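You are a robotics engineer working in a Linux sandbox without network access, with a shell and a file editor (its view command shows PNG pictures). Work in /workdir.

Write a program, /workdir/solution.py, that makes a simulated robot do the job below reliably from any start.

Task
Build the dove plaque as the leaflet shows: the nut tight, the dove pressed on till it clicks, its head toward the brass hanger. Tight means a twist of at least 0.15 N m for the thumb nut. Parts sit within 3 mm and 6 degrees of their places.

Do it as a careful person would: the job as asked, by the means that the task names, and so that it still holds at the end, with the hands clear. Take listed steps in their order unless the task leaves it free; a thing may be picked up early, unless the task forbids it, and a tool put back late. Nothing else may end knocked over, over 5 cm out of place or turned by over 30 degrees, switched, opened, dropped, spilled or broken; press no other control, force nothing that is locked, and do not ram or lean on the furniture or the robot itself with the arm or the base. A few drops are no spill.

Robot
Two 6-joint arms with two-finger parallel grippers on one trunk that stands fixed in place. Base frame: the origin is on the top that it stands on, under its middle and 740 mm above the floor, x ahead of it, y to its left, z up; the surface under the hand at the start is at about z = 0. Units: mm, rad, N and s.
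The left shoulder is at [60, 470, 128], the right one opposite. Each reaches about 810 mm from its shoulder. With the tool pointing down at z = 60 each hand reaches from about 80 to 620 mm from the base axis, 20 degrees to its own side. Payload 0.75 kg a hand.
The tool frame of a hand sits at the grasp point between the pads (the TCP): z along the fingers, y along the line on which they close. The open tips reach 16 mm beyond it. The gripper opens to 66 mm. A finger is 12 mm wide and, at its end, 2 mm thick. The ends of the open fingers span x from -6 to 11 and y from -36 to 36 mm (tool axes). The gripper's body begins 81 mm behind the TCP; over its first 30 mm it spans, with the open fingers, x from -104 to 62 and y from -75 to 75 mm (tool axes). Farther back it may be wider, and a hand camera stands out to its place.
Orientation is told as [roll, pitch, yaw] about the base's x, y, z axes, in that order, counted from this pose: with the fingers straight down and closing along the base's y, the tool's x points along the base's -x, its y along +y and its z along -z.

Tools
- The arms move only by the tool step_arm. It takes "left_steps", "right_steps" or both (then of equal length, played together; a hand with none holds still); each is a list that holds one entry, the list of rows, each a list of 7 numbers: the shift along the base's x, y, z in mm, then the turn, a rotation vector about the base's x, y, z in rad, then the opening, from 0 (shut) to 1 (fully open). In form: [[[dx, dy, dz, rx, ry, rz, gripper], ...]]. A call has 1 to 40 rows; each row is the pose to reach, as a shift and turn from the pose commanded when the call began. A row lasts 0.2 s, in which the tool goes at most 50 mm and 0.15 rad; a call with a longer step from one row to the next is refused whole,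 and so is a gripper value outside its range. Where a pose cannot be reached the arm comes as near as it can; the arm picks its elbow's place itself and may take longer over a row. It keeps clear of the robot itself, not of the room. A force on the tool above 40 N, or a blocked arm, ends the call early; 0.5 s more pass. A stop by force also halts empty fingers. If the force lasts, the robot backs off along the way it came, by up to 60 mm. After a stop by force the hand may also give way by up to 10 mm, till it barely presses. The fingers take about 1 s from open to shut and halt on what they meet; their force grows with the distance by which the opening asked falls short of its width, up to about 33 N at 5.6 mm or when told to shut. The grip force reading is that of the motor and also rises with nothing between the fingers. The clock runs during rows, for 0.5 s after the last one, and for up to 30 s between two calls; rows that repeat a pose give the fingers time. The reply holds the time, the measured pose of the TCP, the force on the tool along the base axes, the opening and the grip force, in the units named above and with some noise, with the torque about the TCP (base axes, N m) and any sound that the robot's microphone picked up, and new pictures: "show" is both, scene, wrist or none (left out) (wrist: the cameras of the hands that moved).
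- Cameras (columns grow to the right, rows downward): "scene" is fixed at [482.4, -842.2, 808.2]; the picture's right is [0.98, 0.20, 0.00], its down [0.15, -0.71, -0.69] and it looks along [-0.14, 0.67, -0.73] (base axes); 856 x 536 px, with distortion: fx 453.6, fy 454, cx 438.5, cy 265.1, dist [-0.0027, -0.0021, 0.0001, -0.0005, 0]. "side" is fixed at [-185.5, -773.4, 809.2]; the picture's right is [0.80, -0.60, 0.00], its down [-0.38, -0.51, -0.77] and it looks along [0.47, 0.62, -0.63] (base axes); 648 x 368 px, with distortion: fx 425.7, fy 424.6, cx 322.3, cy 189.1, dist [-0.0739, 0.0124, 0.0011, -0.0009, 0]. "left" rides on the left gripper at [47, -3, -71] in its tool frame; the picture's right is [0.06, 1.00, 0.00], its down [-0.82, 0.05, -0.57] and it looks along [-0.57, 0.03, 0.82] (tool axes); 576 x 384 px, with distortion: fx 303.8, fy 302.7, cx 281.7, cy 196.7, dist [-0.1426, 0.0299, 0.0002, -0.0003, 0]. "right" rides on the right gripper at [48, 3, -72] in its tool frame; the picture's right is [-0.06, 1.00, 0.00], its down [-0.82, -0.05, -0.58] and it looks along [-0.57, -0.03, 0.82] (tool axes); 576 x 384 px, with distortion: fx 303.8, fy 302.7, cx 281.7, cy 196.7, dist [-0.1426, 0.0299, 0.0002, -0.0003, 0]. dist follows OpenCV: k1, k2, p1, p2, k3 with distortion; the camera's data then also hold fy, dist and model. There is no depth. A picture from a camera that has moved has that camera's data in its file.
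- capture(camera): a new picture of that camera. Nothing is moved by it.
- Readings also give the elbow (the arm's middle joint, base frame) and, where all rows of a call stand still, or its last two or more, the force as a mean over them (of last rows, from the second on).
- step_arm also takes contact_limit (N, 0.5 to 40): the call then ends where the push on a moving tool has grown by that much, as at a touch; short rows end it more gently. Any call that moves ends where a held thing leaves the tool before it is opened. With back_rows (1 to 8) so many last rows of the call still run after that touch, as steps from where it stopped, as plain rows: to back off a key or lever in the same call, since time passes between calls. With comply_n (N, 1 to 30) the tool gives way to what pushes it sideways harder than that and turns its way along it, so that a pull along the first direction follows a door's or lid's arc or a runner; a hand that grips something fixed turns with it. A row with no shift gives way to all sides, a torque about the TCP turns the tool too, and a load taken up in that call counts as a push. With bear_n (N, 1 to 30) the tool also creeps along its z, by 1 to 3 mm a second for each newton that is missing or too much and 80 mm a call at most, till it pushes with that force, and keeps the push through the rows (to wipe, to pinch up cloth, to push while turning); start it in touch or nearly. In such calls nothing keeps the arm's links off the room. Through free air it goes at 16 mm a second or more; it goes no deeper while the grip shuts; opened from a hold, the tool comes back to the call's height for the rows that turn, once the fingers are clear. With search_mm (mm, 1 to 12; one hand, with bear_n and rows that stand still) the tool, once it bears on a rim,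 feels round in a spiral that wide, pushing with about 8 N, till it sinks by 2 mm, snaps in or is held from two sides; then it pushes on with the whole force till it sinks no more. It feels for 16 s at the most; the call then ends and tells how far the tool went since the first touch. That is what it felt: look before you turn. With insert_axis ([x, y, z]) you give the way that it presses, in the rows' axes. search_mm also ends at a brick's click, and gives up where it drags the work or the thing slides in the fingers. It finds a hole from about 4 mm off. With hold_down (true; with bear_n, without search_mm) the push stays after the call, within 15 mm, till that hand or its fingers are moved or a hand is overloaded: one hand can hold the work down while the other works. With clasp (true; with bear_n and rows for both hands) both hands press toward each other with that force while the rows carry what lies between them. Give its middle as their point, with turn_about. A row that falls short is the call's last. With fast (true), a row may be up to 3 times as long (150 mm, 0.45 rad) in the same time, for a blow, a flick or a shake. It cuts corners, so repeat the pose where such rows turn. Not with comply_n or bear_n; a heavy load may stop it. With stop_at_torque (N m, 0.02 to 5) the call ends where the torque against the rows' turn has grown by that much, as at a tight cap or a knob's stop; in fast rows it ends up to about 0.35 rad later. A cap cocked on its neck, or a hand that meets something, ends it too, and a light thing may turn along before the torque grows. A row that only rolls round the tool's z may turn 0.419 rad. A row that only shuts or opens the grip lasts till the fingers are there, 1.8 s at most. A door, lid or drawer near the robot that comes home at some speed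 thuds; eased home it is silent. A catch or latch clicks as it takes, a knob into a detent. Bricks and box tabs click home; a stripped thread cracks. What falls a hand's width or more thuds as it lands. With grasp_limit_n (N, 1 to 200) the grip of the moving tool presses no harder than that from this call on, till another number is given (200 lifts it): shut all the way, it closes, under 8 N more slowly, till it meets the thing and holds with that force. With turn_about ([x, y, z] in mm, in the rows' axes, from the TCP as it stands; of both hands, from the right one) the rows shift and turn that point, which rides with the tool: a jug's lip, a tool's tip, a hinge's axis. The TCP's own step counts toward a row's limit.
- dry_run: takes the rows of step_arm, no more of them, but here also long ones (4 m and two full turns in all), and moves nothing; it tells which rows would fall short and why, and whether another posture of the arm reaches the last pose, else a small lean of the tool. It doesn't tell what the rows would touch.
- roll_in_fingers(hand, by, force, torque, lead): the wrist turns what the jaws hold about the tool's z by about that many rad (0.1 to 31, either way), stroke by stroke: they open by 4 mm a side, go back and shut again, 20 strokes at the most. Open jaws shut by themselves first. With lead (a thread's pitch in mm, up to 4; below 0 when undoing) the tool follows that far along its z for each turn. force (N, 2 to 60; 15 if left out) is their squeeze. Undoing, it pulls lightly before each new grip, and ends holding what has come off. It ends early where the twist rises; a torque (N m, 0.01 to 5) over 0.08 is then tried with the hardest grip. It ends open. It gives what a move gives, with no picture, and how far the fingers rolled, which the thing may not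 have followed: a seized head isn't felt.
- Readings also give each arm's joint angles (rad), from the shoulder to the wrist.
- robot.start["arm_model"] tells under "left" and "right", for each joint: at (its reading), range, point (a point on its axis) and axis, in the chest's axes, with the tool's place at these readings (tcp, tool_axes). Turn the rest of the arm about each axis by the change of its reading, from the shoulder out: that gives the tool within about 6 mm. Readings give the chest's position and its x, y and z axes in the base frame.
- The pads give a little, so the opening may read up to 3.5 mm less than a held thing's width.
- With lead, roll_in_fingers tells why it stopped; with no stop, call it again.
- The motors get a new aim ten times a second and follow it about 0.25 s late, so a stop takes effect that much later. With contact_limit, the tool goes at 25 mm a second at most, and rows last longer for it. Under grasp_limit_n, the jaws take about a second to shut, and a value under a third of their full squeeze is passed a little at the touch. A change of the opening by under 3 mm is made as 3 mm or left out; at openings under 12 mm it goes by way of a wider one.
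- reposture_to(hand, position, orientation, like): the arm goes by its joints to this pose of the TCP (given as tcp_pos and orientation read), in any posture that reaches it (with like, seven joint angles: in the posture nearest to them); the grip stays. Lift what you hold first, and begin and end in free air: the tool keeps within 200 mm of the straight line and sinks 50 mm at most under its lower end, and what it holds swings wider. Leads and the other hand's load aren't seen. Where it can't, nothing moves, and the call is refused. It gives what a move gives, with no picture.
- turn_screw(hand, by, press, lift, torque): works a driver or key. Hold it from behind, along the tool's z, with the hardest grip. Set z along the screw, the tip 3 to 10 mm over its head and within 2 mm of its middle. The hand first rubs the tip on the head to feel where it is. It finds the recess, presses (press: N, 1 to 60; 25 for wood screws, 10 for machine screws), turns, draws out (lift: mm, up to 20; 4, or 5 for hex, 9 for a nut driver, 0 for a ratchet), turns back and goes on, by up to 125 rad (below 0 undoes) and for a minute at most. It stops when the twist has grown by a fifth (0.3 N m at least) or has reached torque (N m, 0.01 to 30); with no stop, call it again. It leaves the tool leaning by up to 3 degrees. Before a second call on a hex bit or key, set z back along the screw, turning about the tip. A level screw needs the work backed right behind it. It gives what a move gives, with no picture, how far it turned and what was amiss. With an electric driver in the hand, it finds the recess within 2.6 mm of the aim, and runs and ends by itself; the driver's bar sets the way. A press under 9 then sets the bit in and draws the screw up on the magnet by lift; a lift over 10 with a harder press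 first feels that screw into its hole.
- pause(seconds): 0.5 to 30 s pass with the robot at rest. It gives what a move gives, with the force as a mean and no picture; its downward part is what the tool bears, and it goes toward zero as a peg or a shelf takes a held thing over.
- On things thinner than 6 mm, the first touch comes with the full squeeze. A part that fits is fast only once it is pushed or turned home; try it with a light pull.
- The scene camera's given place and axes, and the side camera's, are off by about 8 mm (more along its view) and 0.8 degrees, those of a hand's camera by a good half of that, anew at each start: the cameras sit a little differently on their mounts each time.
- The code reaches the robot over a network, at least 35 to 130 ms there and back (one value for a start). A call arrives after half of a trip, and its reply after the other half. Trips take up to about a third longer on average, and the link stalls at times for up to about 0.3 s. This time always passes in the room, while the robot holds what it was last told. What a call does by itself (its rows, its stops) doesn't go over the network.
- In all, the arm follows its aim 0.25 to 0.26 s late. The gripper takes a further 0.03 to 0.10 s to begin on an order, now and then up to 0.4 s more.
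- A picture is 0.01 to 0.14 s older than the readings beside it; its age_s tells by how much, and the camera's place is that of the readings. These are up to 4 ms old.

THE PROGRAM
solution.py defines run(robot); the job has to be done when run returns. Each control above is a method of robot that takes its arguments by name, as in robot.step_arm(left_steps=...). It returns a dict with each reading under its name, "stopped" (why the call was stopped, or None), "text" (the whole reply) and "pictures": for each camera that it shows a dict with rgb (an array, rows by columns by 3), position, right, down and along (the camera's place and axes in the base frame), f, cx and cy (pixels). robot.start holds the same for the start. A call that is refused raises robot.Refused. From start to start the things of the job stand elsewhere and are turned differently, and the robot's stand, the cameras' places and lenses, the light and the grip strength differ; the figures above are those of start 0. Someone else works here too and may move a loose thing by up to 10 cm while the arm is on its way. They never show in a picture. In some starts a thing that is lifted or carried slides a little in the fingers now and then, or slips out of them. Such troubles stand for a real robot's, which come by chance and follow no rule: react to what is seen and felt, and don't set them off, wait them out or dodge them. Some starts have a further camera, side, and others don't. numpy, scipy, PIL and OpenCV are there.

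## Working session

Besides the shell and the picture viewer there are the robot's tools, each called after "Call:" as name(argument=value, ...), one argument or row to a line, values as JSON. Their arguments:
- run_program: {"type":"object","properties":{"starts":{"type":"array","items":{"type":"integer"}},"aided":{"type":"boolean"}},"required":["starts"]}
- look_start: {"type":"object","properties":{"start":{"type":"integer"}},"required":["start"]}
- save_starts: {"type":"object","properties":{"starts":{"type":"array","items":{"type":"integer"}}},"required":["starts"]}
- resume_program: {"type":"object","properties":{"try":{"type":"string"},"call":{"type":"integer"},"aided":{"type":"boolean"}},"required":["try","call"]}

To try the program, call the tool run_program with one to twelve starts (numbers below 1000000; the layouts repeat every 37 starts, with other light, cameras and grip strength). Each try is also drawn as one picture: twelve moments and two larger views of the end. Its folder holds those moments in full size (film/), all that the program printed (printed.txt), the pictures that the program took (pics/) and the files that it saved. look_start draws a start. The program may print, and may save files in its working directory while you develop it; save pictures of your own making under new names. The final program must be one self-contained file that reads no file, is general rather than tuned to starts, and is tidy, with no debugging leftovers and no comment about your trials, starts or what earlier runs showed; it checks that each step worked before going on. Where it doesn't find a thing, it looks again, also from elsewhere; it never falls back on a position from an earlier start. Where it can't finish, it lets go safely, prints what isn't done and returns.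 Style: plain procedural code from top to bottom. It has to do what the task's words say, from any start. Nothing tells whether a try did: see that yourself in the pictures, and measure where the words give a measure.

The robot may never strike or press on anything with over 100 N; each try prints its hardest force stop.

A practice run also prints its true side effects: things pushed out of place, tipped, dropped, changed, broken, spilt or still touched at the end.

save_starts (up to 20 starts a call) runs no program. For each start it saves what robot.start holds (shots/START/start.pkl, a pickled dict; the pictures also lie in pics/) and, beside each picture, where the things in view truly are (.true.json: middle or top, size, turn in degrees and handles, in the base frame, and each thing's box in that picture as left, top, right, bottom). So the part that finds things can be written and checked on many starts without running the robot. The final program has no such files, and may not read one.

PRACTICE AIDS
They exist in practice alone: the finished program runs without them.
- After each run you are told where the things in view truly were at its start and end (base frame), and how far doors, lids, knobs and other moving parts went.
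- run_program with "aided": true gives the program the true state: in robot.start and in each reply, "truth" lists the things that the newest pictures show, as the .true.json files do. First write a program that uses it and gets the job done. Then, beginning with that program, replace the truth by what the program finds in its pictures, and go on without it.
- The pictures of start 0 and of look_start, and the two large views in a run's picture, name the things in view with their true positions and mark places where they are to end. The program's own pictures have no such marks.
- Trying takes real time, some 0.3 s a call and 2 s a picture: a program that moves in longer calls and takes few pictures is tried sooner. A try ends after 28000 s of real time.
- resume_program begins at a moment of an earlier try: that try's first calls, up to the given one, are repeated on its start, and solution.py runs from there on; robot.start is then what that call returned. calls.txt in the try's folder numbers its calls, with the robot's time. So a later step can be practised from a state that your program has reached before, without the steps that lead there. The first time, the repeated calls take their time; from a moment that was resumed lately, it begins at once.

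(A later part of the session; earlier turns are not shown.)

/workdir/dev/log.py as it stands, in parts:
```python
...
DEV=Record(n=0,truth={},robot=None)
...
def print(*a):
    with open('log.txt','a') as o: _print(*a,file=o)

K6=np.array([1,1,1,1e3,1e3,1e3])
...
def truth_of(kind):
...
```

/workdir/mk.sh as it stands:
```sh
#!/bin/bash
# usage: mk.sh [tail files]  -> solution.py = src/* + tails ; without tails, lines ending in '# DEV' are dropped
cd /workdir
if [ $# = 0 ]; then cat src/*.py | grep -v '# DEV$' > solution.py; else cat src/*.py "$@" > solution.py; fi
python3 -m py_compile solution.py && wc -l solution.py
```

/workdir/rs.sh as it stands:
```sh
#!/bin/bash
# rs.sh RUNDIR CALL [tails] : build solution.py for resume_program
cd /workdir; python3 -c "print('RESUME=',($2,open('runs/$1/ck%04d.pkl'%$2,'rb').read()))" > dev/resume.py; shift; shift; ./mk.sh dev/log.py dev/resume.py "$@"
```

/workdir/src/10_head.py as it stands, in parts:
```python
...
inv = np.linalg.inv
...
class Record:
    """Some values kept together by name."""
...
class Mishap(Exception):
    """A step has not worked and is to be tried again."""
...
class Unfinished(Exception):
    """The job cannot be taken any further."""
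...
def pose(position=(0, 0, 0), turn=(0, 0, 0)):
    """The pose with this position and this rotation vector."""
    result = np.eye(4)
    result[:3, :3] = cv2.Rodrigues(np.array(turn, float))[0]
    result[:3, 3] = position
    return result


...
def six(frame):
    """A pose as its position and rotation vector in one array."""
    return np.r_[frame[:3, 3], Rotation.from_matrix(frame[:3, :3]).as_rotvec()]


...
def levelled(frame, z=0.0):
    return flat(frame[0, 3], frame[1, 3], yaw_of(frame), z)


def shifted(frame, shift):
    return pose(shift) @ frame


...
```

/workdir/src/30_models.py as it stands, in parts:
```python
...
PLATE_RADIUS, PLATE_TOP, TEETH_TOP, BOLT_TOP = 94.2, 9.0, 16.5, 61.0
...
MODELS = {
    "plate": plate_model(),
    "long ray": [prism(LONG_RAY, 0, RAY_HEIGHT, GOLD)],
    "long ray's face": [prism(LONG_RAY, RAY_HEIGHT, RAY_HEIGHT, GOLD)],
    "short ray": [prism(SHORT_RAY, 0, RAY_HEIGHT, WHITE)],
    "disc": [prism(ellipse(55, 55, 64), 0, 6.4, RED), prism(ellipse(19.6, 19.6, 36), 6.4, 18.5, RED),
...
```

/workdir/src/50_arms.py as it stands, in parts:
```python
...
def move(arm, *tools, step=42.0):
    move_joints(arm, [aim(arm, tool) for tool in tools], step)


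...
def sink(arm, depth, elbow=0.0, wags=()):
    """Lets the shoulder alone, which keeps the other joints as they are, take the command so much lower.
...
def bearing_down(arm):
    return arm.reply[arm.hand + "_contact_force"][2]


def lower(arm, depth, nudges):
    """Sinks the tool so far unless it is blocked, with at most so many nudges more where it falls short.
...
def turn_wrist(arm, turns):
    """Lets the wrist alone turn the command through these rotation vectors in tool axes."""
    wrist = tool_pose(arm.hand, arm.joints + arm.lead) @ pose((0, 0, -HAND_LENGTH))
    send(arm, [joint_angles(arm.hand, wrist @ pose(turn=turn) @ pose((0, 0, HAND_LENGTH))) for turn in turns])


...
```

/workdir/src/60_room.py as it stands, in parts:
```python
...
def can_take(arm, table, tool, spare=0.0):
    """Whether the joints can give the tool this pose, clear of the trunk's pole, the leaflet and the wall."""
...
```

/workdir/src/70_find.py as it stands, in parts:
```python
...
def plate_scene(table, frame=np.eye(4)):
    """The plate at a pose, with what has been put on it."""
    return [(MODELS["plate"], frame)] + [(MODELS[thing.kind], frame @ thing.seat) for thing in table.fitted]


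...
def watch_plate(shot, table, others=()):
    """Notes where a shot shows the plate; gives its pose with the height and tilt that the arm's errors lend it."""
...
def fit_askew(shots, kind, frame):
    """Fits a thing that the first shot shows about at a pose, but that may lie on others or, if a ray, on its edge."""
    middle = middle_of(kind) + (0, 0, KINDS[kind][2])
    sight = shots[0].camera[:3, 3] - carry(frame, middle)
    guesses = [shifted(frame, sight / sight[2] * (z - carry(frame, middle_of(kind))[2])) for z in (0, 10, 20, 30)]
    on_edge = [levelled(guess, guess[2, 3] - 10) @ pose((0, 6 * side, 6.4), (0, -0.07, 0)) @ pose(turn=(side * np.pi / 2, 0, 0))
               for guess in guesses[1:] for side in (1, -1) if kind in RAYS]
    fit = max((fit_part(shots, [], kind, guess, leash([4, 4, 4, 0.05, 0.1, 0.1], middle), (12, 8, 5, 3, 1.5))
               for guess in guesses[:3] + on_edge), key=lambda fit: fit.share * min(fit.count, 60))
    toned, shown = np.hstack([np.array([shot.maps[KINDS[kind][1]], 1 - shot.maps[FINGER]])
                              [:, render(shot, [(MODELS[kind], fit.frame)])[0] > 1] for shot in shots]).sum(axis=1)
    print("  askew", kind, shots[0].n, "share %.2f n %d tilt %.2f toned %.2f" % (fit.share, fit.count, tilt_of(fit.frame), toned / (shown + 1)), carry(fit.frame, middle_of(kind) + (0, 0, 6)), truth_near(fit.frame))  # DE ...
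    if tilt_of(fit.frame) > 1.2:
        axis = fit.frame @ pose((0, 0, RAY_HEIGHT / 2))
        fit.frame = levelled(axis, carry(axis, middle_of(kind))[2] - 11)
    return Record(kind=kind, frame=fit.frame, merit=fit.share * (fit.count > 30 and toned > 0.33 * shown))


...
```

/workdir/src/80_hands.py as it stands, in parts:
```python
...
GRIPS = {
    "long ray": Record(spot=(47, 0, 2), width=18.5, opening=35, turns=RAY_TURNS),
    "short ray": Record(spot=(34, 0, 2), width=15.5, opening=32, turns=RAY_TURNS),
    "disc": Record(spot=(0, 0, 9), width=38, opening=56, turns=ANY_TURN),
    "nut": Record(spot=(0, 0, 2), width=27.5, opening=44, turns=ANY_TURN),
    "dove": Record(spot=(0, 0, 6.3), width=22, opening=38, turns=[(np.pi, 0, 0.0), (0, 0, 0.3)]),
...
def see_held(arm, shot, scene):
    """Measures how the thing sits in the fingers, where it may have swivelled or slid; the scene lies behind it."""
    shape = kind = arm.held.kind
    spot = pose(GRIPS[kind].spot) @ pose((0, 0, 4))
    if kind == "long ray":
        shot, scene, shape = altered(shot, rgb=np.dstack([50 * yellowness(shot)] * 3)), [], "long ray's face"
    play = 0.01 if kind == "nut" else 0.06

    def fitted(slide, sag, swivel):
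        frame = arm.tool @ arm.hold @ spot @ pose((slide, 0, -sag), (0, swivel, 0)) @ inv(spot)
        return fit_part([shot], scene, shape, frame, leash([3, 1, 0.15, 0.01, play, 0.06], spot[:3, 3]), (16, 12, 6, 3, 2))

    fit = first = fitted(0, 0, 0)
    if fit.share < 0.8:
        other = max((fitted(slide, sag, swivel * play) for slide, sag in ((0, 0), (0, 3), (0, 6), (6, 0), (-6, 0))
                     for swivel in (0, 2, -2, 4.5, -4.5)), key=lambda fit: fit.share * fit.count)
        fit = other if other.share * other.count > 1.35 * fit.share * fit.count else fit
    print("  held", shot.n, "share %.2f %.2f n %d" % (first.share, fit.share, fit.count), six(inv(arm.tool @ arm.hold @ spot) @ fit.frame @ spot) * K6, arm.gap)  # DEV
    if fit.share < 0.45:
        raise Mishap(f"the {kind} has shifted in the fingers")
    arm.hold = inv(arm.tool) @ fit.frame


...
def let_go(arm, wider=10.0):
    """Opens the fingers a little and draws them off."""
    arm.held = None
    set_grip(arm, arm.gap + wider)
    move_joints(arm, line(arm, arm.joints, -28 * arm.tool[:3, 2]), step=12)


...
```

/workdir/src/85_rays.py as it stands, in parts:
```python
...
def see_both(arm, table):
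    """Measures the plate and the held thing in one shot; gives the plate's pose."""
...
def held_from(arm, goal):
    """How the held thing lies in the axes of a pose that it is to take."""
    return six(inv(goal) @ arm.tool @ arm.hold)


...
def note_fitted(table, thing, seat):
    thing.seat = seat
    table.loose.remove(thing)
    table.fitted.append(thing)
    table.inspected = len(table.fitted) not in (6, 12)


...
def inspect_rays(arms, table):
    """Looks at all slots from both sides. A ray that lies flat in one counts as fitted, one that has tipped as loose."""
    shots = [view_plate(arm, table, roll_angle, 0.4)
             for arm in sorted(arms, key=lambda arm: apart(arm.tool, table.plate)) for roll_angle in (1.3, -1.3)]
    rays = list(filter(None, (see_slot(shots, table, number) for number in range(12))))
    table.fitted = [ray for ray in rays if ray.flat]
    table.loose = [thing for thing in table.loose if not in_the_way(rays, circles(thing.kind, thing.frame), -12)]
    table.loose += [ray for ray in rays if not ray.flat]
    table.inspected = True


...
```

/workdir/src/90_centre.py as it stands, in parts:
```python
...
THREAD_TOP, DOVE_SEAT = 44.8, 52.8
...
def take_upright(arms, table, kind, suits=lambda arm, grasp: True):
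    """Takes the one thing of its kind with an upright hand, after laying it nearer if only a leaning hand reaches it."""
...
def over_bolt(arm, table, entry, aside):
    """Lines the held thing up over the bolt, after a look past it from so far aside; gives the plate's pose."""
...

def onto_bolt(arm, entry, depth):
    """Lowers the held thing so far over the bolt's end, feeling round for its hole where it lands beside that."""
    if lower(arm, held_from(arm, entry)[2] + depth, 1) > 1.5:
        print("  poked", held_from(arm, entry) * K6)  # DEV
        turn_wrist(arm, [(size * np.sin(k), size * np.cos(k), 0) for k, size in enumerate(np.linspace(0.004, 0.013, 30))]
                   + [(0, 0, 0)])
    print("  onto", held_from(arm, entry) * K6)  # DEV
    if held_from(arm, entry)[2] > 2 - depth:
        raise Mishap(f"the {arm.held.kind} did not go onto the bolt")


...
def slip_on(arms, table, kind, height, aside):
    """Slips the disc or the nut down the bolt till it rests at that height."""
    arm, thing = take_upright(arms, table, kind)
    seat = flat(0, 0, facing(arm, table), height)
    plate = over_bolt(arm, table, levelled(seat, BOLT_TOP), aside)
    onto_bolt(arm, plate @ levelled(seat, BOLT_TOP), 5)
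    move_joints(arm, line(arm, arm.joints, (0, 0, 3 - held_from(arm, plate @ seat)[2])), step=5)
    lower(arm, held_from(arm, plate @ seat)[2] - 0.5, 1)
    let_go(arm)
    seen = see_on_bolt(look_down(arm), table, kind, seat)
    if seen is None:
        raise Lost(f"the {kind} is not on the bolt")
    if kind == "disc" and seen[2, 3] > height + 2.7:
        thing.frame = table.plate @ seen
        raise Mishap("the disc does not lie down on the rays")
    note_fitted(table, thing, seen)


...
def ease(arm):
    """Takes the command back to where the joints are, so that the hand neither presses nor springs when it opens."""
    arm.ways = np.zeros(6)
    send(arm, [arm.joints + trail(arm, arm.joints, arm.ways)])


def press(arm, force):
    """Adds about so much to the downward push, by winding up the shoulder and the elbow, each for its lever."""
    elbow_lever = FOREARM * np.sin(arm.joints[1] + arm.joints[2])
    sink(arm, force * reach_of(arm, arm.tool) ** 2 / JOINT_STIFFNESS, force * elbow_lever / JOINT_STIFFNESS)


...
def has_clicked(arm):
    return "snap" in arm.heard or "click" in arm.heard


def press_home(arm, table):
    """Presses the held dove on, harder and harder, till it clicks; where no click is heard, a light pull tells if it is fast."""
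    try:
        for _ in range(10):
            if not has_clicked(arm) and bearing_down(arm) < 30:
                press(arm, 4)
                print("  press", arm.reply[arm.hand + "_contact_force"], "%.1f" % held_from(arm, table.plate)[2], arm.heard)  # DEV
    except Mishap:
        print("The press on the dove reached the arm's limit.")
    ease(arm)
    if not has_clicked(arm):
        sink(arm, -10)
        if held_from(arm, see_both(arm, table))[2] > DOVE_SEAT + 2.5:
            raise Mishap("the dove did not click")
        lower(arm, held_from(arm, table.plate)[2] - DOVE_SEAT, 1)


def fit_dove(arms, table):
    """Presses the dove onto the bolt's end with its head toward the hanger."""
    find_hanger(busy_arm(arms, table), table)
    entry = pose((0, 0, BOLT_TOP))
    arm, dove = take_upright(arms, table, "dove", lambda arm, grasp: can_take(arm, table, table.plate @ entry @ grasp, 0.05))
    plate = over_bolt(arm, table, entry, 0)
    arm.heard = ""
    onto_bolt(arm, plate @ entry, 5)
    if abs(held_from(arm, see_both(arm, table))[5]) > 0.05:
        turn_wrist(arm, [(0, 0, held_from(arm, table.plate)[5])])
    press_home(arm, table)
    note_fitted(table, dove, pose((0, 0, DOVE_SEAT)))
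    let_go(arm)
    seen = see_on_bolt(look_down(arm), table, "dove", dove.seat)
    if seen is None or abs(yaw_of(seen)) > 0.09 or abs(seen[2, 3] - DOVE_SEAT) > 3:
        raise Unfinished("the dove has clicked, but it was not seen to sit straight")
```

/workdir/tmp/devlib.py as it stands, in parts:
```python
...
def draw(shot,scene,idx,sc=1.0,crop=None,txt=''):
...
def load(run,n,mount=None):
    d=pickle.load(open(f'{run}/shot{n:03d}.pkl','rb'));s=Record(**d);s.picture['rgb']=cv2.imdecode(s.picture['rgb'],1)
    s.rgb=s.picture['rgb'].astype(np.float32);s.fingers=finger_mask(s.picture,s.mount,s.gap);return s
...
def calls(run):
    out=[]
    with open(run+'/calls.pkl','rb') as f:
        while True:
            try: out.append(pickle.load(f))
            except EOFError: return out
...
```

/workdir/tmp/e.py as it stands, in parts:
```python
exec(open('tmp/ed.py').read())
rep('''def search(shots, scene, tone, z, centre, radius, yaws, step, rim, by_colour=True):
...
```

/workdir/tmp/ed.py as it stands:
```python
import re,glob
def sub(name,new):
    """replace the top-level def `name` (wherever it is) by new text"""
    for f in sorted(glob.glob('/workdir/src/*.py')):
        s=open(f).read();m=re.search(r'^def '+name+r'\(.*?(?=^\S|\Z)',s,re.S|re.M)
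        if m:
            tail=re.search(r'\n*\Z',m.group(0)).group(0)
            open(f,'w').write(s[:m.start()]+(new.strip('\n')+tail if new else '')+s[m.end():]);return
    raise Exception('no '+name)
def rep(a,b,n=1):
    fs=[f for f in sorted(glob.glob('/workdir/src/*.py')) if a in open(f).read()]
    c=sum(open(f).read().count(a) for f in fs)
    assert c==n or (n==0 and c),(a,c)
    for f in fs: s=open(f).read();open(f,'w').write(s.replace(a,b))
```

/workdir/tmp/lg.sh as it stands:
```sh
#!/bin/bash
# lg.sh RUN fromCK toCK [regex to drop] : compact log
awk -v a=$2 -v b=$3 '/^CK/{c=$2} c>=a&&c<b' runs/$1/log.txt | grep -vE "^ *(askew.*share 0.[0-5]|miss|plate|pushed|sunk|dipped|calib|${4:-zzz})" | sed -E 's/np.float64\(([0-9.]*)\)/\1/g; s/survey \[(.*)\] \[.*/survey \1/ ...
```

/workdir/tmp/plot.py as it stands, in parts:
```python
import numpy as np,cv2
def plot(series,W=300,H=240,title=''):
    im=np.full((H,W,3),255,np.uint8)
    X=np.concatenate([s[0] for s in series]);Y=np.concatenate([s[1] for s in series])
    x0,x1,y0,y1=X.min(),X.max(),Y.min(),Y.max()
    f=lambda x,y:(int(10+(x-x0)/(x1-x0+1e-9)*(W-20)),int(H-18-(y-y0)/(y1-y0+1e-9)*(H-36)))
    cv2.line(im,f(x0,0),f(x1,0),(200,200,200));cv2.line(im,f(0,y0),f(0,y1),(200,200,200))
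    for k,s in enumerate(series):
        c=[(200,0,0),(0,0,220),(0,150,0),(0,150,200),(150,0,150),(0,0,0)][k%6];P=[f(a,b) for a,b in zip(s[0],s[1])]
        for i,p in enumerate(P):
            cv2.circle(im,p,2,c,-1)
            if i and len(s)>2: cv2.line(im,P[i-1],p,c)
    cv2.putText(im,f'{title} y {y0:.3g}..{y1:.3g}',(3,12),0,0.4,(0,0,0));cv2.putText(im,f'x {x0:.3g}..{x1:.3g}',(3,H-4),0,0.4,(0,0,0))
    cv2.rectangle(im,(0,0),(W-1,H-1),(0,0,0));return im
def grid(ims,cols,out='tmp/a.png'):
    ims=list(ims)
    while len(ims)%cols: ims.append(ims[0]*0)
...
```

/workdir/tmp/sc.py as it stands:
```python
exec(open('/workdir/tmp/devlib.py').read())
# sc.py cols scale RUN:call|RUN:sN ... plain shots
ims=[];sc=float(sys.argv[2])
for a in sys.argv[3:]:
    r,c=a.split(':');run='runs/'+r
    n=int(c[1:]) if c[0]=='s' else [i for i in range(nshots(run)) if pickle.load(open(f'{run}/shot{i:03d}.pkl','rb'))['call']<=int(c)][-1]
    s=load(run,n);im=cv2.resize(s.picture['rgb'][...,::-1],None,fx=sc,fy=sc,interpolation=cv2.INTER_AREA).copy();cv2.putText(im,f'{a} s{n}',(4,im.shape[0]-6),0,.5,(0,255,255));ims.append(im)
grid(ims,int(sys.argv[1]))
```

```bash
cd /workdir && tmp/lg.sh 040_start16 448 800 'askew|fingers|miss|sunk|pushed|held|seen' | grep -E "SLOT 5|CK|survey|MISHAP" | cut -c1-150 | head -40; python3 tmp/sc.py 3 0.85 040_start16:s152 040_start16:s154 040_start16:s164 040_start16:s166 040_start16:s185 040_start16:s187
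```

```text
CK 448 4 t 864
survey long.88 shor.95 nut.95 disc.95 shor.92 shor.91 dove.9 shor.9 shor.87 shor.85] [526 -24 0. 0. 0. 0.17
CK 485 4 t 922
 SLOT 5 152 4 0.31 n 112 [-0.64 0.94 0.06 1.01 105 25] TRUE long z 16 tilt 10 r 93
CK 494 3 t 944
CK 509 3 t 981
MISHAP the long cannot be put in as it is held call 543
CK 543 3 t 1058
 SLOT 5 164 4 0.28 n 104 [0.02 -0.46 -0.03 0.04 -59 -8.5] TRUE long z 15 tilt 10 r 98
CK 560 3 t 1101
MISHAP the long cannot be put in as it is held call 596
CK 596 3 t 1188
 SLOT 5 174 4 0.30 n 110 [-0.88 -0.38 0.09 -0.46 113 -9.29] TRUE long z 14 tilt 9 r 102
CK 613 3 t 1231
MISHAP the long did not go into its slot call 657
CK 657 3 t 1335
 SLOT 5 185 4 0.37 n 133 [0.11 0.19 -0.04 -0.04 -65 1.25] TRUE long z 14 tilt 9 r 103
CK 672 3 t 1376
MISHAP the long did not go into its slot call 708
CK 708 3 t 1460
 SLOT 5 196 4 0.34 n 124 [0.12 -0.01 -0.04 -0. -66 0.61] TRUE long z 13 tilt 9 r 106
CK 723 3 t 1501
MISHAP test drop call 735
CK 735 3 t 1535
survey disc.95 nut.93 shor.92 shor.91 dove.91 shor.89 shor.88 shor.86 shor.85] [526 -22 0. 0. 0. 0.17
CK 772 3 t 1593
CK 788 3 t 1622
```

View /workdir/tmp/a.png

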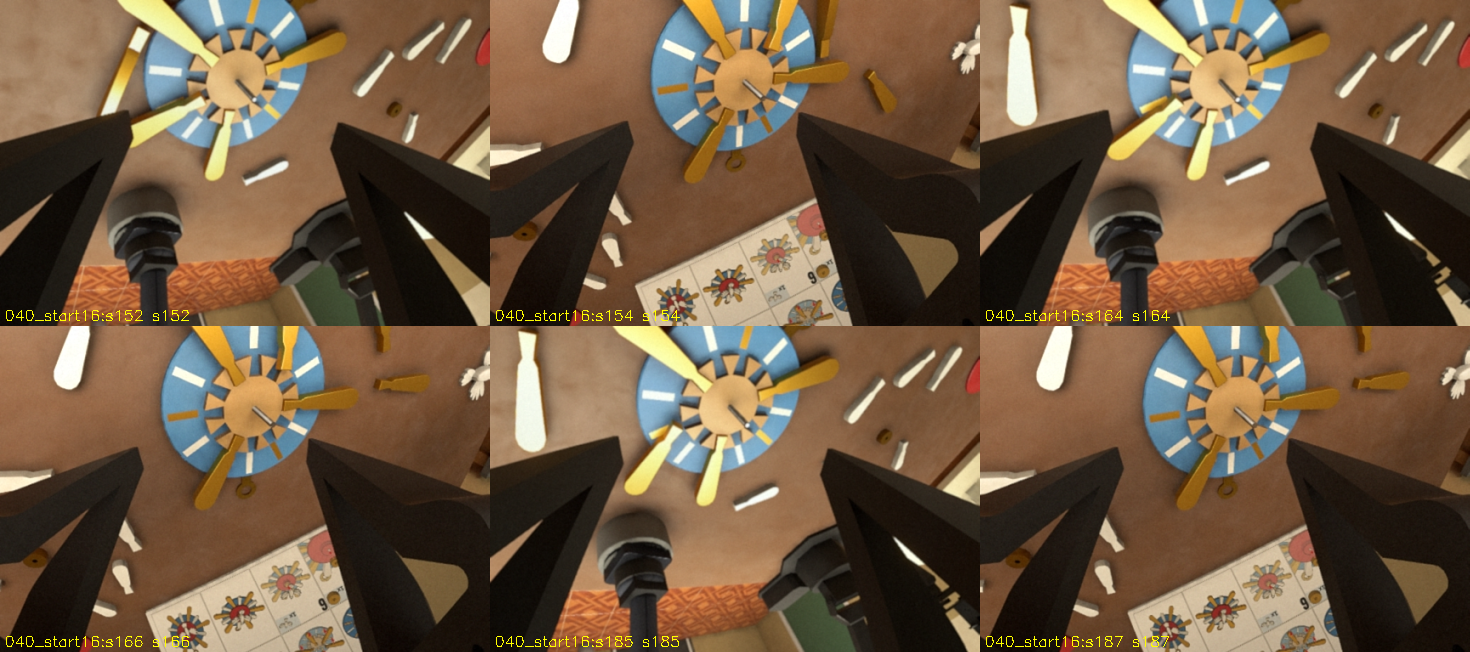

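```bash
cd /workdir && python3 - <<'E'
exec(open('tmp/ed.py').read())
rep("toned > 0.33 * shown","toned > (1.08 - fit.share) * shown",1)
rep('''    table.fitted = [ray for ray in rays if ray.flat]
''','''    count = len(table.fitted + table.loose)
    table.fitted = [ray for ray in rays if ray.flat]
''',1)
rep('''    table.loose += [ray for ray in rays if not ray.flat]
    table.inspected = True
''','''    table.loose += [ray for ray in rays if not ray.flat]
    table.inspected, table.known = True, len(table.fitted + table.loose) >= count
''',1)
E
cat > tmp/dv.py <<'E'
import glob,sys,re
kind=sys.argv[2]
for run in sorted(glob.glob('runs/'+sys.argv[1])):
    try: L=open(run+'/log.txt').read()
    except: continue
    for b in L.split('take ')[1:]:
        if not b.startswith(kind) or 'onto' not in b: continue
        o=[b.split()[1]]
        for l in b.split('\nCK')[0].split('\n'):
            w=l.split()
            if not w: continue
            v=re.findall(r'-?\d+\.?\d*',l)
            if w[0]=='held': o.append(f'h{w[1]}:{w[4]}')
            if w[0] in('poked','onto'): o.append(w[0]+'(%.1f %.1f %.1f)'%tuple(map(float,v[:3])))
            if w[0]=='ON': o.append('seen z%.1f '%float(v[4])+l.split('TRUE')[-1].split('rel')[-1].replace('  ',' '))
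        print(run[5:],*o)
E
python3 tmp/dv.py '0[234]*' dove;python3 tmp/dv.py '0[234]*' disc; python3 tmp/dv.py '0[234]*' nut
```

```text
025_start5 left h200:0.61 onto(-0.1 0.5 -4.9) h201:0.59 seen z53.1  [-0.78 -0.19 0. ]
026_start12 left h128:0.60 onto(-0.2 -0.6 -4.2) h129:0.60 seen z52.2  [ 0.28 0.16 -0. ]
026_start21 left h127:0.79 onto(0.3 -0.4 -5.0) h128:0.82 seen z52.8  [-0.7  0.32 0. ]
026_start5 left h169:0.61 onto(-0.7 1.2 -6.0) h170:0.62 seen z52.0  [ 0.12 0.47 -0. ]
026_start6 left h161:0.78 onto(0.1 -1.2 -6.2) h162:0.83 seen z52.7  [-0.21 0.33 0. ]
027_start17 left h210:0.60 onto(-0.4 0.2 -5.9) h211:0.67 seen z52.7  [0.54 0.67 0. ]
027_start2 left h221:0.59 onto(0.1 0.7 -6.7) h222:0.57 seen z53.5  [ 0.53 -0.16 -0. ]
027_start4 left h213:0.55 onto(-0.4 0.7 -6.8) h214:0.56 seen z53.2  [-0.02 -0.69 -1. ]
038_start14 left h240:0.59 poked(0.1 -0.6 0.5) onto(0.7 -1.9 0.3)
038_start14 left h244:0.62 onto(-0.4 0.7 -6.4) h245:0.65 seen z52.4  [0.11 0.05 0. ]
040_start16 left h341:0.46 onto(-0.5 0.9 -5.2) h342:0.52 seen z52.1  [-0.03 -0.2  0. ]
040_start18 left h271:0.57 poked(0.1 -1.3 0.1) onto(0.6 -1.6 -0.0)
040_start18 left h274:0.59 poked(0.0 -0.3 0.2) onto(0.3 -0.6 0.2)
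040_start18 left h277:0.61 poked(-0.2 0.9 -0.8) onto(-0.9 0.8 -7.1) h278:0.59 seen z53.5  [-0.43 0.45 0. ]
040_start19 left h305:0.77 onto(-0.0 -0.5 -6.6) h306:0.80 seen z52.4  [-0.03 0.2  0. ]
025_start1 right h106:0.88 onto(-0.7 0.3 -4.6) seen z21.5  [ -0.2  -0.48 -59. ]
025_start10 right h117:0.80 onto(-0.6 -0.3 -6.0) seen z21.5  [ -0.09 -0.31 -14. ]
025_start5 right h168:0.74 onto(1.5 -1.0 -7.8) seen z21.4  [-0.09 0.07 56. ]
026_start12 right h110:0.85 poked(-0.2 -0.4 -1.6) onto(0.2 0.0 -9.9) seen z21.7  [  0.79  -0.32 -167.01]
026_start21 right h111:0.90 poked(-0.1 0.3 -1.9) onto(-1.1 1.5 -9.0) seen z21.6  [ 0.16  0.4 137.01]
026_start5 right h151:0.72 onto(0.5 -1.2 -6.0) seen z21.4  [-0.2 0.3 57. ]
026_start6 right h145:0.87 poked(-0.1 -0.1 -2.0) onto(-0.1 0.1 -6.4) seen z21.3  [ -0.56  0.32 122.01]
027_start17 right h194:0.75 onto(-1.8 -1.5 -8.0) seen z21.1  [  0.41  0.15 -106.01]
027_start2 right h202:0.88 poked(1.7 1.8 0.5) onto(1.6 1.5 0.5)
027_start2 right h204:0.83 poked(0.1 0.1 -1.8) onto(-0.4 -0.2 -7.6) seen z21.3  [ -0.8  0.5 -30. ]
027_start4 right h197:0.88 onto(-0.9 -0.7 -7.2) seen z21.4  [  0.63  -0.45 -106.01]
038_start14 right h220:0.82 poked(1.6 -0.1 0.3) onto(1.2 0.6 -9.5) seen z21.6  [  0.41  -0.23 -102.01]
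040_start13 right h216:0.84 onto(-1.1 -0.2 -6.8) seen z21.2  [ -0.56  0.08 -12. ]
040_start16 right h289:0.87 onto(-1.4 -0.1 -7.9) seen z21.5  [ -0.18  1.07 142.01]
040_start18 right h224:0.77 onto(-0.8 0.2 -5.1) seen z21.4  [ -0.56 -0.47 139.01]
040_start19 right h258:0.92 onto(-0.8 -0.7 -4.7) seen z21.3  [-0.17 -1.25 12. ]
021_start7 right h40:0.91 onto(-0.6 -0.3 -5.3) seen z44.8  [ -0.56  0.32 177.01]
025_start1 right h109:0.89 onto(0.1 -0.6 -7.3) seen z45.0  [ -0.35  0.51 178.01]
025_start10 right h136:0.87 onto(-0.1 -0.2 -5.2) seen z44.1  [ -0.09 -0.31 -99.01]
025_start5 right h171:0.85 onto(-0.1 -0.1 -5.7) seen z45.7  [ 0.8  0.79 90.01]
026_start12 right h114:0.89 onto(0.5 0.2 -4.4) seen z44.8  [-0.2 -0.48 67. ]
026_start21 right h114:0.95 onto(0.3 -0.3 -4.6) seen z44.2  [ -0.13 -0.55 157.01]
026_start5 right h154:1.00 onto(0.3 -1.2 -7.2) seen z45.1  [-0.2  0.3 95.01]
026_start6 right h148:0.95 onto(0.4 0.1 -4.5) seen z44.7  [ -0.35 -0.66 -20. ]
027_start17 right h197:0.92 onto(-0.5 0.0 -4.1) seen z44.8  [ 0.41 0.15 16. ]
027_start2 right h207:0.83 onto(-0.7 -0.6 -5.7) seen z44.7  [-0.8 0.5 7. ]
027_start4 right h200:0.71 poked(-0.5 1.3 -0.6) onto(0.0 0.5 -9.7) seen z45.7  [  0.63  -0.45 -102.01]
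038_start14 right h223:0.64 onto(-0.5 -0.2 -7.0) seen z45.0  [ 0.17 0.74 39. ]
040_start16 right h307:0.75 onto(-0.7 -0.3 -7.2) seen z45.2  [-0.09 0.07 94.01]
040_start18 right h242:0.85 onto(-0.7 0.0 -5.2) seen z44.1  [ 0.17  0.74 -67. ]
040_start19 right h276:0.84 onto(-0.1 -0.3 -6.5) seen z44.5  [  0.43  0.9 -177.01]
```

```bash
cd /workdir && cat > tmp/d9.py <<'E'
exec(open('/workdir/tmp/devlib.py').read())
ims=[]
for a in sys.argv[1:]:
    r,n=a.split(':');s=load('runs/'+r,int(n));tool=s.camera@inv(s.mount)
    t=Record(plate=s.plate,fitted=[Record(kind=k,seat=x) for k,x in s.fitted]);arm=Record(tool=tool,hold=s.hold,held=Record(kind=s.held),gap=s.gap)
    P=watch_plate(s,t,[(MODELS[s.held],tool@s.hold)]);see_held(arm,s,plate_scene(t,P));sc=plate_scene(t,P)+[(MODELS[s.held],tool@arm.hold)]
    print(a,six(arm.hold))
    ims.append(draw(s,sc,[0,13,len(sc)-1],1.6,(60,0,516,260),a))
grid(ims,2)
E
python3 tmp/d9.py 040_start18:271 040_start18:278 040_start19:305 040_start16:341
```

```text
  plate 271 share 0.70 n 95 [ 0.41 -0.51  0.45  9.65  1.54  7.3 ]
  held 271 share 0.57 0.57 n 148 [-0.28 -0.25 -0.04  3.07 -9.63 -3.34] 21.6
040_start18:271 [ 2.55  0.22 22.15 -3.14 -0.01  0.02]
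  plate 278 share 0.76 n 124 [ 0.64 -0.03 -0.03  7.88  5.91 -8.76]
  held 278 share 0.59 0.59 n 151 [-0.01  0.   -0.04 -1.85 -7.    1.32] 21.6
040_start18:278 [ 2.6   0.2  21.96 -3.14 -0.    0.03]
  plate 305 share 0.78 n 156 [-0.02  0.39 -0.09  1.41 -1.22 -0.16]
  held 305 share 0.77 0.77 n 210 [  0.19  -0.2   -0.04 -16.55  -5.21 -10.13] 21.6
040_start19:305 [ 3.7   0.37 21.48  3.12  0.02 -0.01]
  plate 341 share 0.77 n 95 [ 1.44 -0.23 -0.49  1.77  0.4  -0.25]
  held 341 share 0.46 0.46 n 122 [ -0.04  -0.18   0.05   1.04 -11.15  16.14] 21.8
040_start16:341 [ 4.38  0.17 22.27 -3.14  0.03  0.02]
```

View /workdir/tmp/a.png

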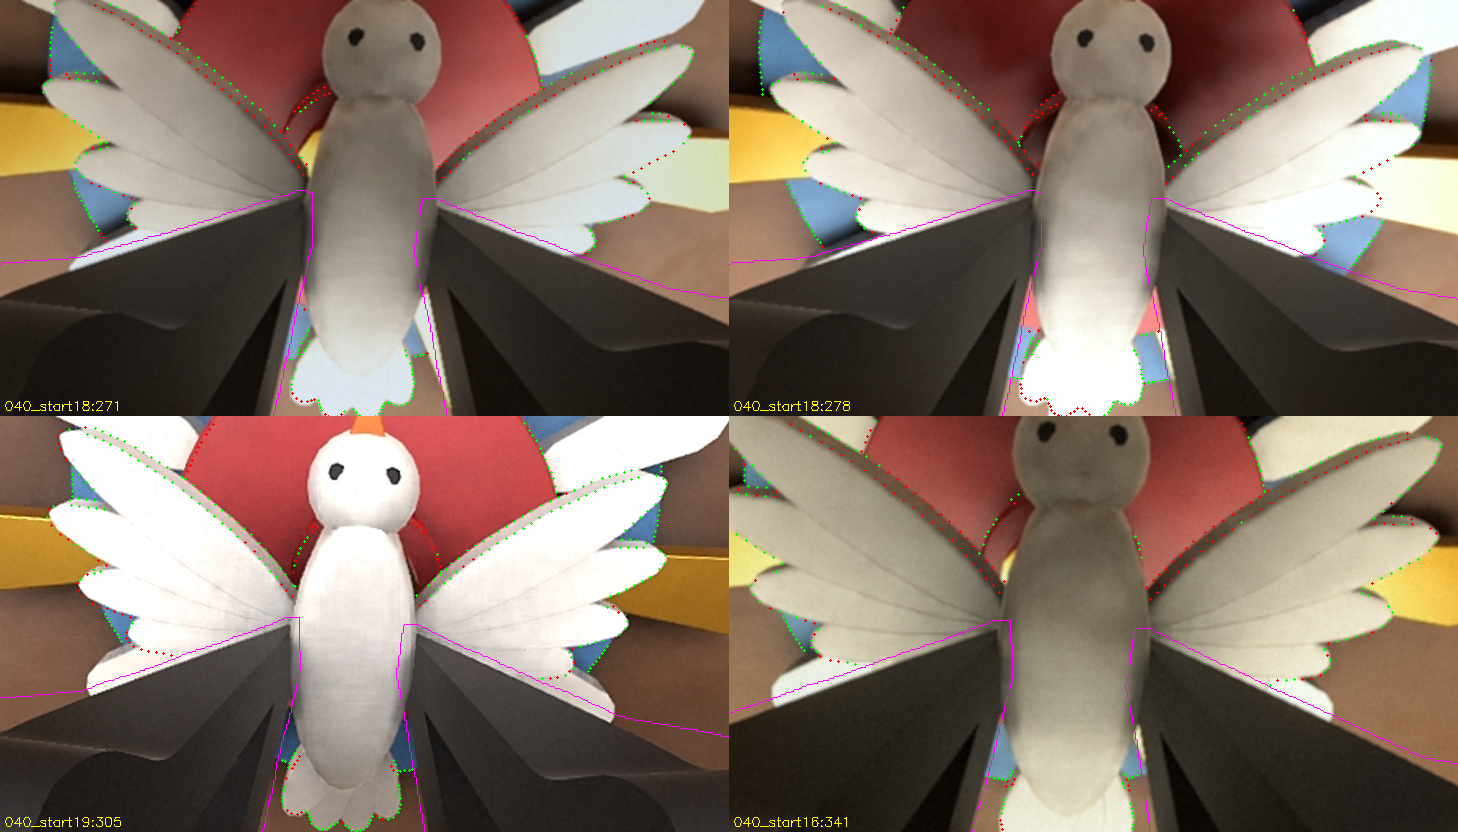

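```bash
cd /workdir && python3 - <<'E'
exec(open('tmp/ed.py').read())
sub('onto_bolt','''def onto_bolt(arm, entry):
    """Lowers the held thing over the bolt's end, feeling round for its hole in wider and wider circles if it lands beside that."""
    lower(arm, held_from(arm, entry)[2] + 5, 1)
    for size in np.arange(0.007, 0.04, 0.005):
        print("  onto" if held_from(arm, entry)[2] < -3.5 else "  poked", held_from(arm, entry) * K6, bearing_down(arm))  # DEV
        if held_from(arm, entry)[2] < -3.5:
            return
        turn_wrist(arm, [(size * np.sin(angle), size * np.cos(angle), 0) for angle in np.arange(0, 7.5, 0.5)] + [(0, 0, 0)])
    ease(arm)
    raise Mishap(f"the {arm.held.kind} did not go onto the bolt")
''')
rep("levelled(seat, BOLT_TOP), 5)","levelled(seat, BOLT_TOP))",1)
rep("onto_bolt(arm, plate @ entry, 5)","onto_bolt(arm, plate @ entry)",1)
rep("if fit.share < 0.45:","if fit.share < (0.3 if kind == \"dove\" else 0.45):",1)
E
cat > dev/t_ring.py <<'E'

def fit_dove(arms, table):
    entry = pose((0, 0, BOLT_TOP))
    arm, dove = take_upright(arms, table, "dove", lambda arm, grasp: can_take(arm, table, table.plate @ entry @ grasp, 0.05))
    for dx,dy in [(0,0),(0,-1.5),(0,-3),(2.5,0),(-2.5,0),(0,3),(2,2),(-2,-2),(4,0),(0,1)]:
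        plate = over_bolt(arm, table, entry@pose((dx,dy,0)), 0);print('TRY',dx,dy,truth_of('dove'))
        try: onto_bolt(arm, plate @ entry)
        except Mishap as m: print('FAIL',m)
        ease(arm);sink(arm,-20)
    raise Unfinished('test done')
E
./rs.sh 040_start18 1085 dev/t_ring.py
```

```text
2155 solution.py
```

Call:
resume_program(
  try="040_start18",
  call=1085,
  aided=true,
)

```text
start 18: the program ran to its end; ended at 3152 s after 534 calls; force stops 12, the hardest at 51 N; side effects: dp dove is still touched; picture: runs/041_start18/film.png
truly, at the start (base frame, mm): back plate middle [328.0, -56.0, 31.0], turned -104.0 degrees; long ray middle [252.0, 334.0, 6.0], turned -97.0 degrees; long ray middle [57.0, 198.0, 6.0], turned 144.0 degrees; long ray middle [190.0, 110.0, 6.0], turned -8.0 degrees; long ray middle [290.0, 212.0, 6.0], turned -174.0 degrees; long ray middle [498.0, 336.0, 6.0], turned -113.0 degrees; long ray middle [395.0, 305.0, 6.0], turned 125.0 degrees; short ray middle [243.0, -288.0, 6.0], turned 157.0 degrees; short ray middle [530.0, -421.0, 6.0], turned 0.0 degrees; short ray middle [237.0, -365.0, 6.0], turned -146.0 degrees; short ray middle [509.0, -270.0, 6.0], turned 98.0 degrees; short ray middle [437.0, -329.0, 6.0], turned 13.0 degrees; short ray middle [65.0, -292.0, 6.0], turned -107.0 degrees; clamp disc middle [380.0, -545.0, 9.0], turned 30.0 degrees; thumb nut middle [413.0, -227.0, 6.0], turned -76.0 degrees; wooden dove middle [390.0, 473.0, 9.0], turned 85.0 degrees
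truly, at the end (base frame, mm): back plate middle [312.0, 230.0, 31.0], turned -90.0 degrees; long ray middle [290.0, 143.0, 15.0], turned -90.0 degrees; long ray middle [367.0, 273.0, 15.0], turned 29.0 degrees; long ray middle [366.0, 186.0, 15.0], turned -31.0 degrees; long ray middle [291.0, 317.0, 15.0], turned 90.0 degrees; long ray middle [215.0, 186.0, 15.0], turned -150.0 degrees; long ray middle [215.0, 274.0, 15.0], turned 150.0 degrees; short ray middle [326.0, 168.0, 15.0], turned -60.0 degrees; short ray middle [362.0, 230.0, 15.0], turned 0.0 degrees; short ray middle [219.0, 230.0, 15.0], turned -180.0 degrees; short ray middle [255.0, 168.0, 15.0], turned -120.0 degrees; short ray middle [255.0, 292.0, 15.0], turned 120.0 degrees; short ray middle [326.0, 293.0, 15.0], turned 61.0 degrees; clamp disc middle [291.0, 230.0, 30.0], turned 139.0 degrees; thumb nut middle [290.0, 230.0, 45.0], turned -79.0 degrees; wooden dove middle [288.0, 230.0, 62.0], turned -90.0 degrees
```

```bash
cd /workdir; ls -d runs/041*; tmp/lg.sh 041_start18 1085 9999 'plate|fingers|hanger|held' | cut -c1-130 | head -70
```

```text
runs/041_start18
CK 1085 14 t 2026
 aside dove [194 241 0. 0. 0. -0.24]
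take dove left [192 240 0. 0. 0. -0.24] [6. 0. 0. -0. -0. -3.14] call 1090
 see dove 272 0.86 n 177 [0.2 0.41 0.7 0.1 -1.5 1.55]
 down [0.37 -1.12 0.64] reach 263 5.7
 gap 21 [0.17 -1.12 0.44]
TRY 0 0 TRUE z [74, 95] tilt 1 plateyaw -14 rel [-0.68 -3.14 0.]
 poked [-0.15 0.54 -1.44 1.61 4.15 2.41] 6.2
 onto [-0.04 -0.06 -7.08 9.74 4.42 -2.74] 2.2
TRY 0 -1.5 TRUE z [72, 94] tilt 2 plateyaw -13 rel [1.21 -2.25 0.]
 poked [0.01 -1.63 -0.27 -0.8 -2.78 -2.49] 13
 poked [0.49 -2. -0.31 3.72 3.91 0.35] 13
 poked [0.64 -2.15 -0.38 1.24 -1.9 -0.57] 15
 poked [0.79 -3.22 -0.56 -1.8 -2.69 -2.49] 8.6
 onto [-0.11 -1.72 -7.46 12 4.12 -2.78] -1.0
TRY 0 -3 TRUE z [70, 92] tilt 1 plateyaw -13 rel [1.96 -1.05 0.]
 poked [-0.21 -2.93 -0.55 4.07 1.43 0.1] 5.7
 poked [0.06 -3.22 -0.53 2.11 1.53 -1.8] 9.7
 poked [0.79 -3.92 -0.71 0.85 -1.36 -1.75] 8.0
 poked [1.38 -4.41 -0.58 -3.46 -5.02 -1.53] 4.1
 poked [2.65 -4.49 -0.48 -1.48 -5.2 -1.66] 8.8
 poked [3.17 -6.29 -0.52 -8.05 -11 -0.37] 12
 onto [2.81 -2.12 -6.78 13 -0.27 4.69] 0.6
TRY 2.5 0 TRUE z [66, 89] tilt 2 plateyaw -13 rel [0.84 3.82 0.]
 poked [1.44 -0.52 0.21 1.83 5.11 -1.8] 9.1
 poked [1.67 -0.89 0.22 1.66 3.14 -1.82] 5.8
 poked [2.55 -1.98 0.26 -5.46 1.68 -1.6] 8.3
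 onto [2.37 -2.43 -6.7 6.3 -1.17 -0.88] 1.7
TRY -2.5 0 TRUE z [72, 95] tilt 2 plateyaw -13 rel [-3.58 0.75 0.]
 poked [-2.56 0.23 -0.53 -0.34 0.45 -1.8] 14
 poked [-2.52 0.27 -0.43 1.49 -1.72 -3.86] 5.7
 poked [-1.83 -0.77 -0.63 -2.35 0.65 1.24] 2.0
 poked [-0.74 0.42 -3.04 3.3 -3.76 3.12] 3.1
 onto [-1.66 0.39 -6.28 8.77 1.78 1.04] -1.4
TRY 0 3 TRUE z [69, 91] tilt 1 plateyaw -13 rel [2.26 2.14 1.]
 onto [-0.85 1.84 -5.19 4.82 7.4 -3.37] 5.4
TRY 2 2 TRUE z [73, 95] tilt 2 plateyaw -13 rel [3.91 -0.6 0.]
 poked [2.38 2.45 0.37 -1.61 -3.61 -2.64] 11
 poked [2.56 2.2 0.34 2.76 1.08 -0.79] 8.6
 poked [4.77 1. -0.29 -3.06 -8.44 0.35] 10
 poked [4.81 1. -0.38 -3.24 -10 2.35] 6.8
 poked [5.22 -0.07 -0.68 -5.05 -8.29 0.38] 10
 onto [2.02 -0.83 -7.45 0.51 -1.66 0.41] 2.2
TRY -2 -2 TRUE z [72, 94] tilt 1 plateyaw -12 rel [-3.36 0.22 -1.]
 poked [-2.18 -1.99 0.04 2.34 4.05 0.26] 10
 poked [-1.88 -2.44 0.04 2.34 4.05 0.24] 10
 poked [-1.36 -3.27 0.02 6.22 2.82 2.07] 5.7
 poked [0.01 -5.09 -0.33 0.52 -5.8 -1.79] 14
 poked [0.15 -5.31 -0.32 -1.47 -5.67 -2.73] 11
 poked [0.19 -5.89 -0.3 -4.62 -7.37 -0.64] 14
 poked [0.26 -5.45 -0.31 -4.46 -5.39 0.37] 4.7
FAIL the dove did not go onto the bolt
MISHAP the back plate is not where it was call 1225
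CK 1225 14 t 2340
 aside dove [293 229 0. 0. 0. 0.]
survey dove.93] [502 5.67 0. 0. 0. 0.01
CK 1259 14 t 2385
take dove left [290 226 0.52 -0. -0. -0.01] [6. 0. 0. -0. -0. -3.14] call 1259
 see dove 296 0.91 n 172 [0.27 0.74 0.51 0.24 -0.88 2.25]
 down [1.5 0.29 -0.14] reach 333 2.1
 gap 21 [1.49 0.39 -0.14]
TRY 0 0 TRUE z [69, 90] tilt 1 plateyaw -11 rel [0.96 -0.5 -1.]
 onto [-0.67 0.89 -6.57 13 9.63 1.27] 0.8
TRY 0 -1.5 TRUE z [71, 92] tilt 1 plateyaw -11 rel [1.53 -3.45 -1.]
 poked [-0.25 -0.75 0.33 4.71 4.25 0.08] 3.6
 poked [0.13 -1.27 0.13 6.46 1.14 0.01] 10
 poked [0.98 -2.37 0.27 0.92 -5.46 -1.84] 8.9
 onto [0.11 -2.42 -7.28 8.53 0.83 -5.92] 4.4
TRY 0 -3 TRUE z [68, 89] tilt 1 plateyaw -11 rel [-0.02 -0.69 -1.]
 poked [-0.47 -3.56 0.54 -0.51 1.65 -0.77] 17
```

```bash
cd /workdir && tmp/lg.sh 041_start18 1259 9999 'plate|fingers|hanger|held|poked|askew' | cut -c1-150 | sed -n 9,34p; python3 - <<'E'
exec(open('/workdir/tmp/devlib.py').read())
C=calls('runs/041_start18')
print([(i+1085,r.get('heard')) for i,(n,k,r) in enumerate(C) if r.get('heard')])
E
grep -B1 "  held" runs/041_start18/log.txt | grep plate | awk '{printf "%s:%s/%s ", $2,$4,$6}'; cat tmp/c1.py
```

```text
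 onto [0.11 -2.42 -7.28 8.53 0.83 -5.92] 4.4
TRY 0 -3 TRUE z [68, 89] tilt 1 plateyaw -11 rel [-0.02 -0.69 -1.]
 onto [2.2 -3.76 -7.28 8.21 -2.09 -0.95] 8.5
TRY 2.5 0 TRUE z [77, 99] tilt 1 plateyaw -10 rel [1.42 2.99 -2.]
FAIL the dove did not go onto the bolt
TRY -2.5 0 TRUE z [77, 103] tilt 3 plateyaw -10 rel [-0.84 -1.39 -0.]
 onto [-1.27 -0.92 -7.24 6.01 3.19 2.66] -1.7
TRY 0 3 TRUE z [68, 89] tilt 1 plateyaw -9 rel [1.32 4.46 -0.]
 onto [-0.74 1.77 -4.57 6.45 6.26 -0.99] -1.9
TRY 2 2 TRUE z [71, 92] tilt 1 plateyaw -9 rel [2.1 -0.48 -0.]
FAIL the dove did not go onto the bolt
MISHAP the back plate is not where it was call 1386
CK 1386 14 t 2678
 aside dove [293 229 0. 0. 0. 0.]
survey dove.93] [502 5.65 0. 0. 0. 0.01
CK 1419 14 t 2718
take dove left [291 226 0.49 -0. -0. -0.] [6. 0. 0. -0. -0. -3.14] call 1419
 see dove 319 0.89 n 176 [0.13 0.17 0.63 0.27 -1.24 1.59]
 down [-0.62 -0.95 -0.09] reach 334 3.5
 gap 21 [-0.71 -0.15 -0.09]
TRY 0 0 TRUE z [71, 94] tilt 2 plateyaw -10 rel [1.3 -1.98 1.]
 onto [0.45 -2.12 -7.69 4.41 -1.46 -2.46] 7.2
TRY 0 -1.5 TRUE z [75, 96] tilt 1 plateyaw -10 rel [0.14 -1.25 -1.]
 onto [0.27 -3.43 -7.19 3.81 0.77 0.19] 4.7
TRY 0 -3 TRUE z [70, 91] tilt 1 plateyaw -9 rel [-0.03 0.16 -1.]
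 onto [1.26 -3.74 -6.68 9.07 -1.32 -0.7] -2.0
[(1604, 'snap')]
273:0.71/106 274:0.67/99 275:0.68/90 276:0.63/83 277:0.59/88 278:0.74/102 279:0.70/92 280:0.64/96 297:0.77/108 298:0.69/110 299:0.70/106 300:0.78/113 301:0.67/102 302:0.77/118 303:0.73/107 320:0.61/75 321:0.64/86 322:0.63/80 323:0.70/88 340:0.67/90 341:0.65/94 342:0.73/108 exec(open('/workdir/tmp/devlib.py').read())
# c1.py cols scale RUN:call : plate fit for the shot at that call
ims=[]
for a in sys.argv[3:]:
    r,c=a.split(':');run='runs/'+r
    if c[0]=='s': n=int(c[1:])
    else: n=[i for i in range(nshots(run)) if pickle.load(open(f'{run}/shot{i:03d}.pkl','rb'))['call']==int(c)][0]
    s=load(run,n);table=Record(plate=s.plate,fitted=[Record(kind=k,seat=t) for k,t in s.fitted])
    others=[(MODELS[s.held],inv(s.mount)@s.hold)] if s.held else []
    f=fit_plate(s,table,s.plate,[10,10,3,.01,.01,.1],(7,5,3,1.5),others)
    print(a,n,'%.2f'%f.share,f.count,six(inv(s.plate)@s.camera@f.frame)*K6)
    sc=plate_scene(table,f.frame)+others
    ims.append(draw(s,sc,range(len(sc)),float(sys.argv[2]),txt=a))
grid(ims,int(sys.argv[1]))
```

```bash
cd /workdir && python3 - <<'E'
exec(open('tmp/ed.py').read())
sub('press_home','''def press_home(arm, table):
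    """Presses the held dove on, harder and harder, till it clicks; where no click is heard, a light pull tells if it is fast."""
    for _ in range(10):
        if not has_clicked(arm) and bearing_down(arm) < 30:
            press(arm, 4)
            print("  press", arm.reply[arm.hand + "_contact_force"], "%.1f" % held_from(arm, table.plate)[2], arm.heard)  # DEV
    if not has_clicked(arm):
        ease(arm)
        sink(arm, -10)
        if held_from(arm, see_both(arm, table))[2] > DOVE_SEAT + 2.5:
            raise Mishap("the dove did not click")
        lower(arm, held_from(arm, table.plate)[2] - DOVE_SEAT, 1)
''')
rep('''    onto_bolt(arm, plate @ entry)
    if abs(held_from(arm, see_both(arm, table))[5]) > 0.05:
        turn_wrist(arm, [(0, 0, held_from(arm, table.plate)[5])])
    press_home(arm, table)
    note_fitted(table, dove, pose((0, 0, DOVE_SEAT)))
    let_go(arm)
''','''    try:
        onto_bolt(arm, plate @ entry)
        if abs(held_from(arm, see_both(arm, table))[5]) > 0.05:
            turn_wrist(arm, [(0, 0, held_from(arm, table.plate)[5])])
        press_home(arm, table)
    except Mishap:
        if not has_clicked(arm):
            raise
    note_fitted(table, dove, pose((0, 0, DOVE_SEAT)))
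    arm.held = None
    ease(arm)
    let_go(arm)
''',1)
E
cat > dev/t_ring.py <<'E'

GRIPS['dove'].turns=[(0,0,0.0)]
def fit_dove(arms, table):
    entry = pose((0, 0, BOLT_TOP))
    arm, dove = take_upright(arms, table, "dove", lambda arm, grasp: can_take(arm, table, table.plate @ entry @ grasp, 0.05))
    for dx,dy in [(0,0)]*6:
        plate = over_bolt(arm, table, entry@pose((dx,dy,0)), 0);print('TRY',dx,dy,truth_of('dove'))
        try: onto_bolt(arm, plate @ entry)
        except Mishap as m: print('FAIL',m)
        if has_clicked(arm): let_go(arm);break
        ease(arm);sink(arm,-20);move(arm,shifted(arm.tool,(0,60,40)))
    raise Unfinished('test done')
E
./rs.sh 040_start18 1085 dev/t_ring.py
```

```text
2160 solution.py
```

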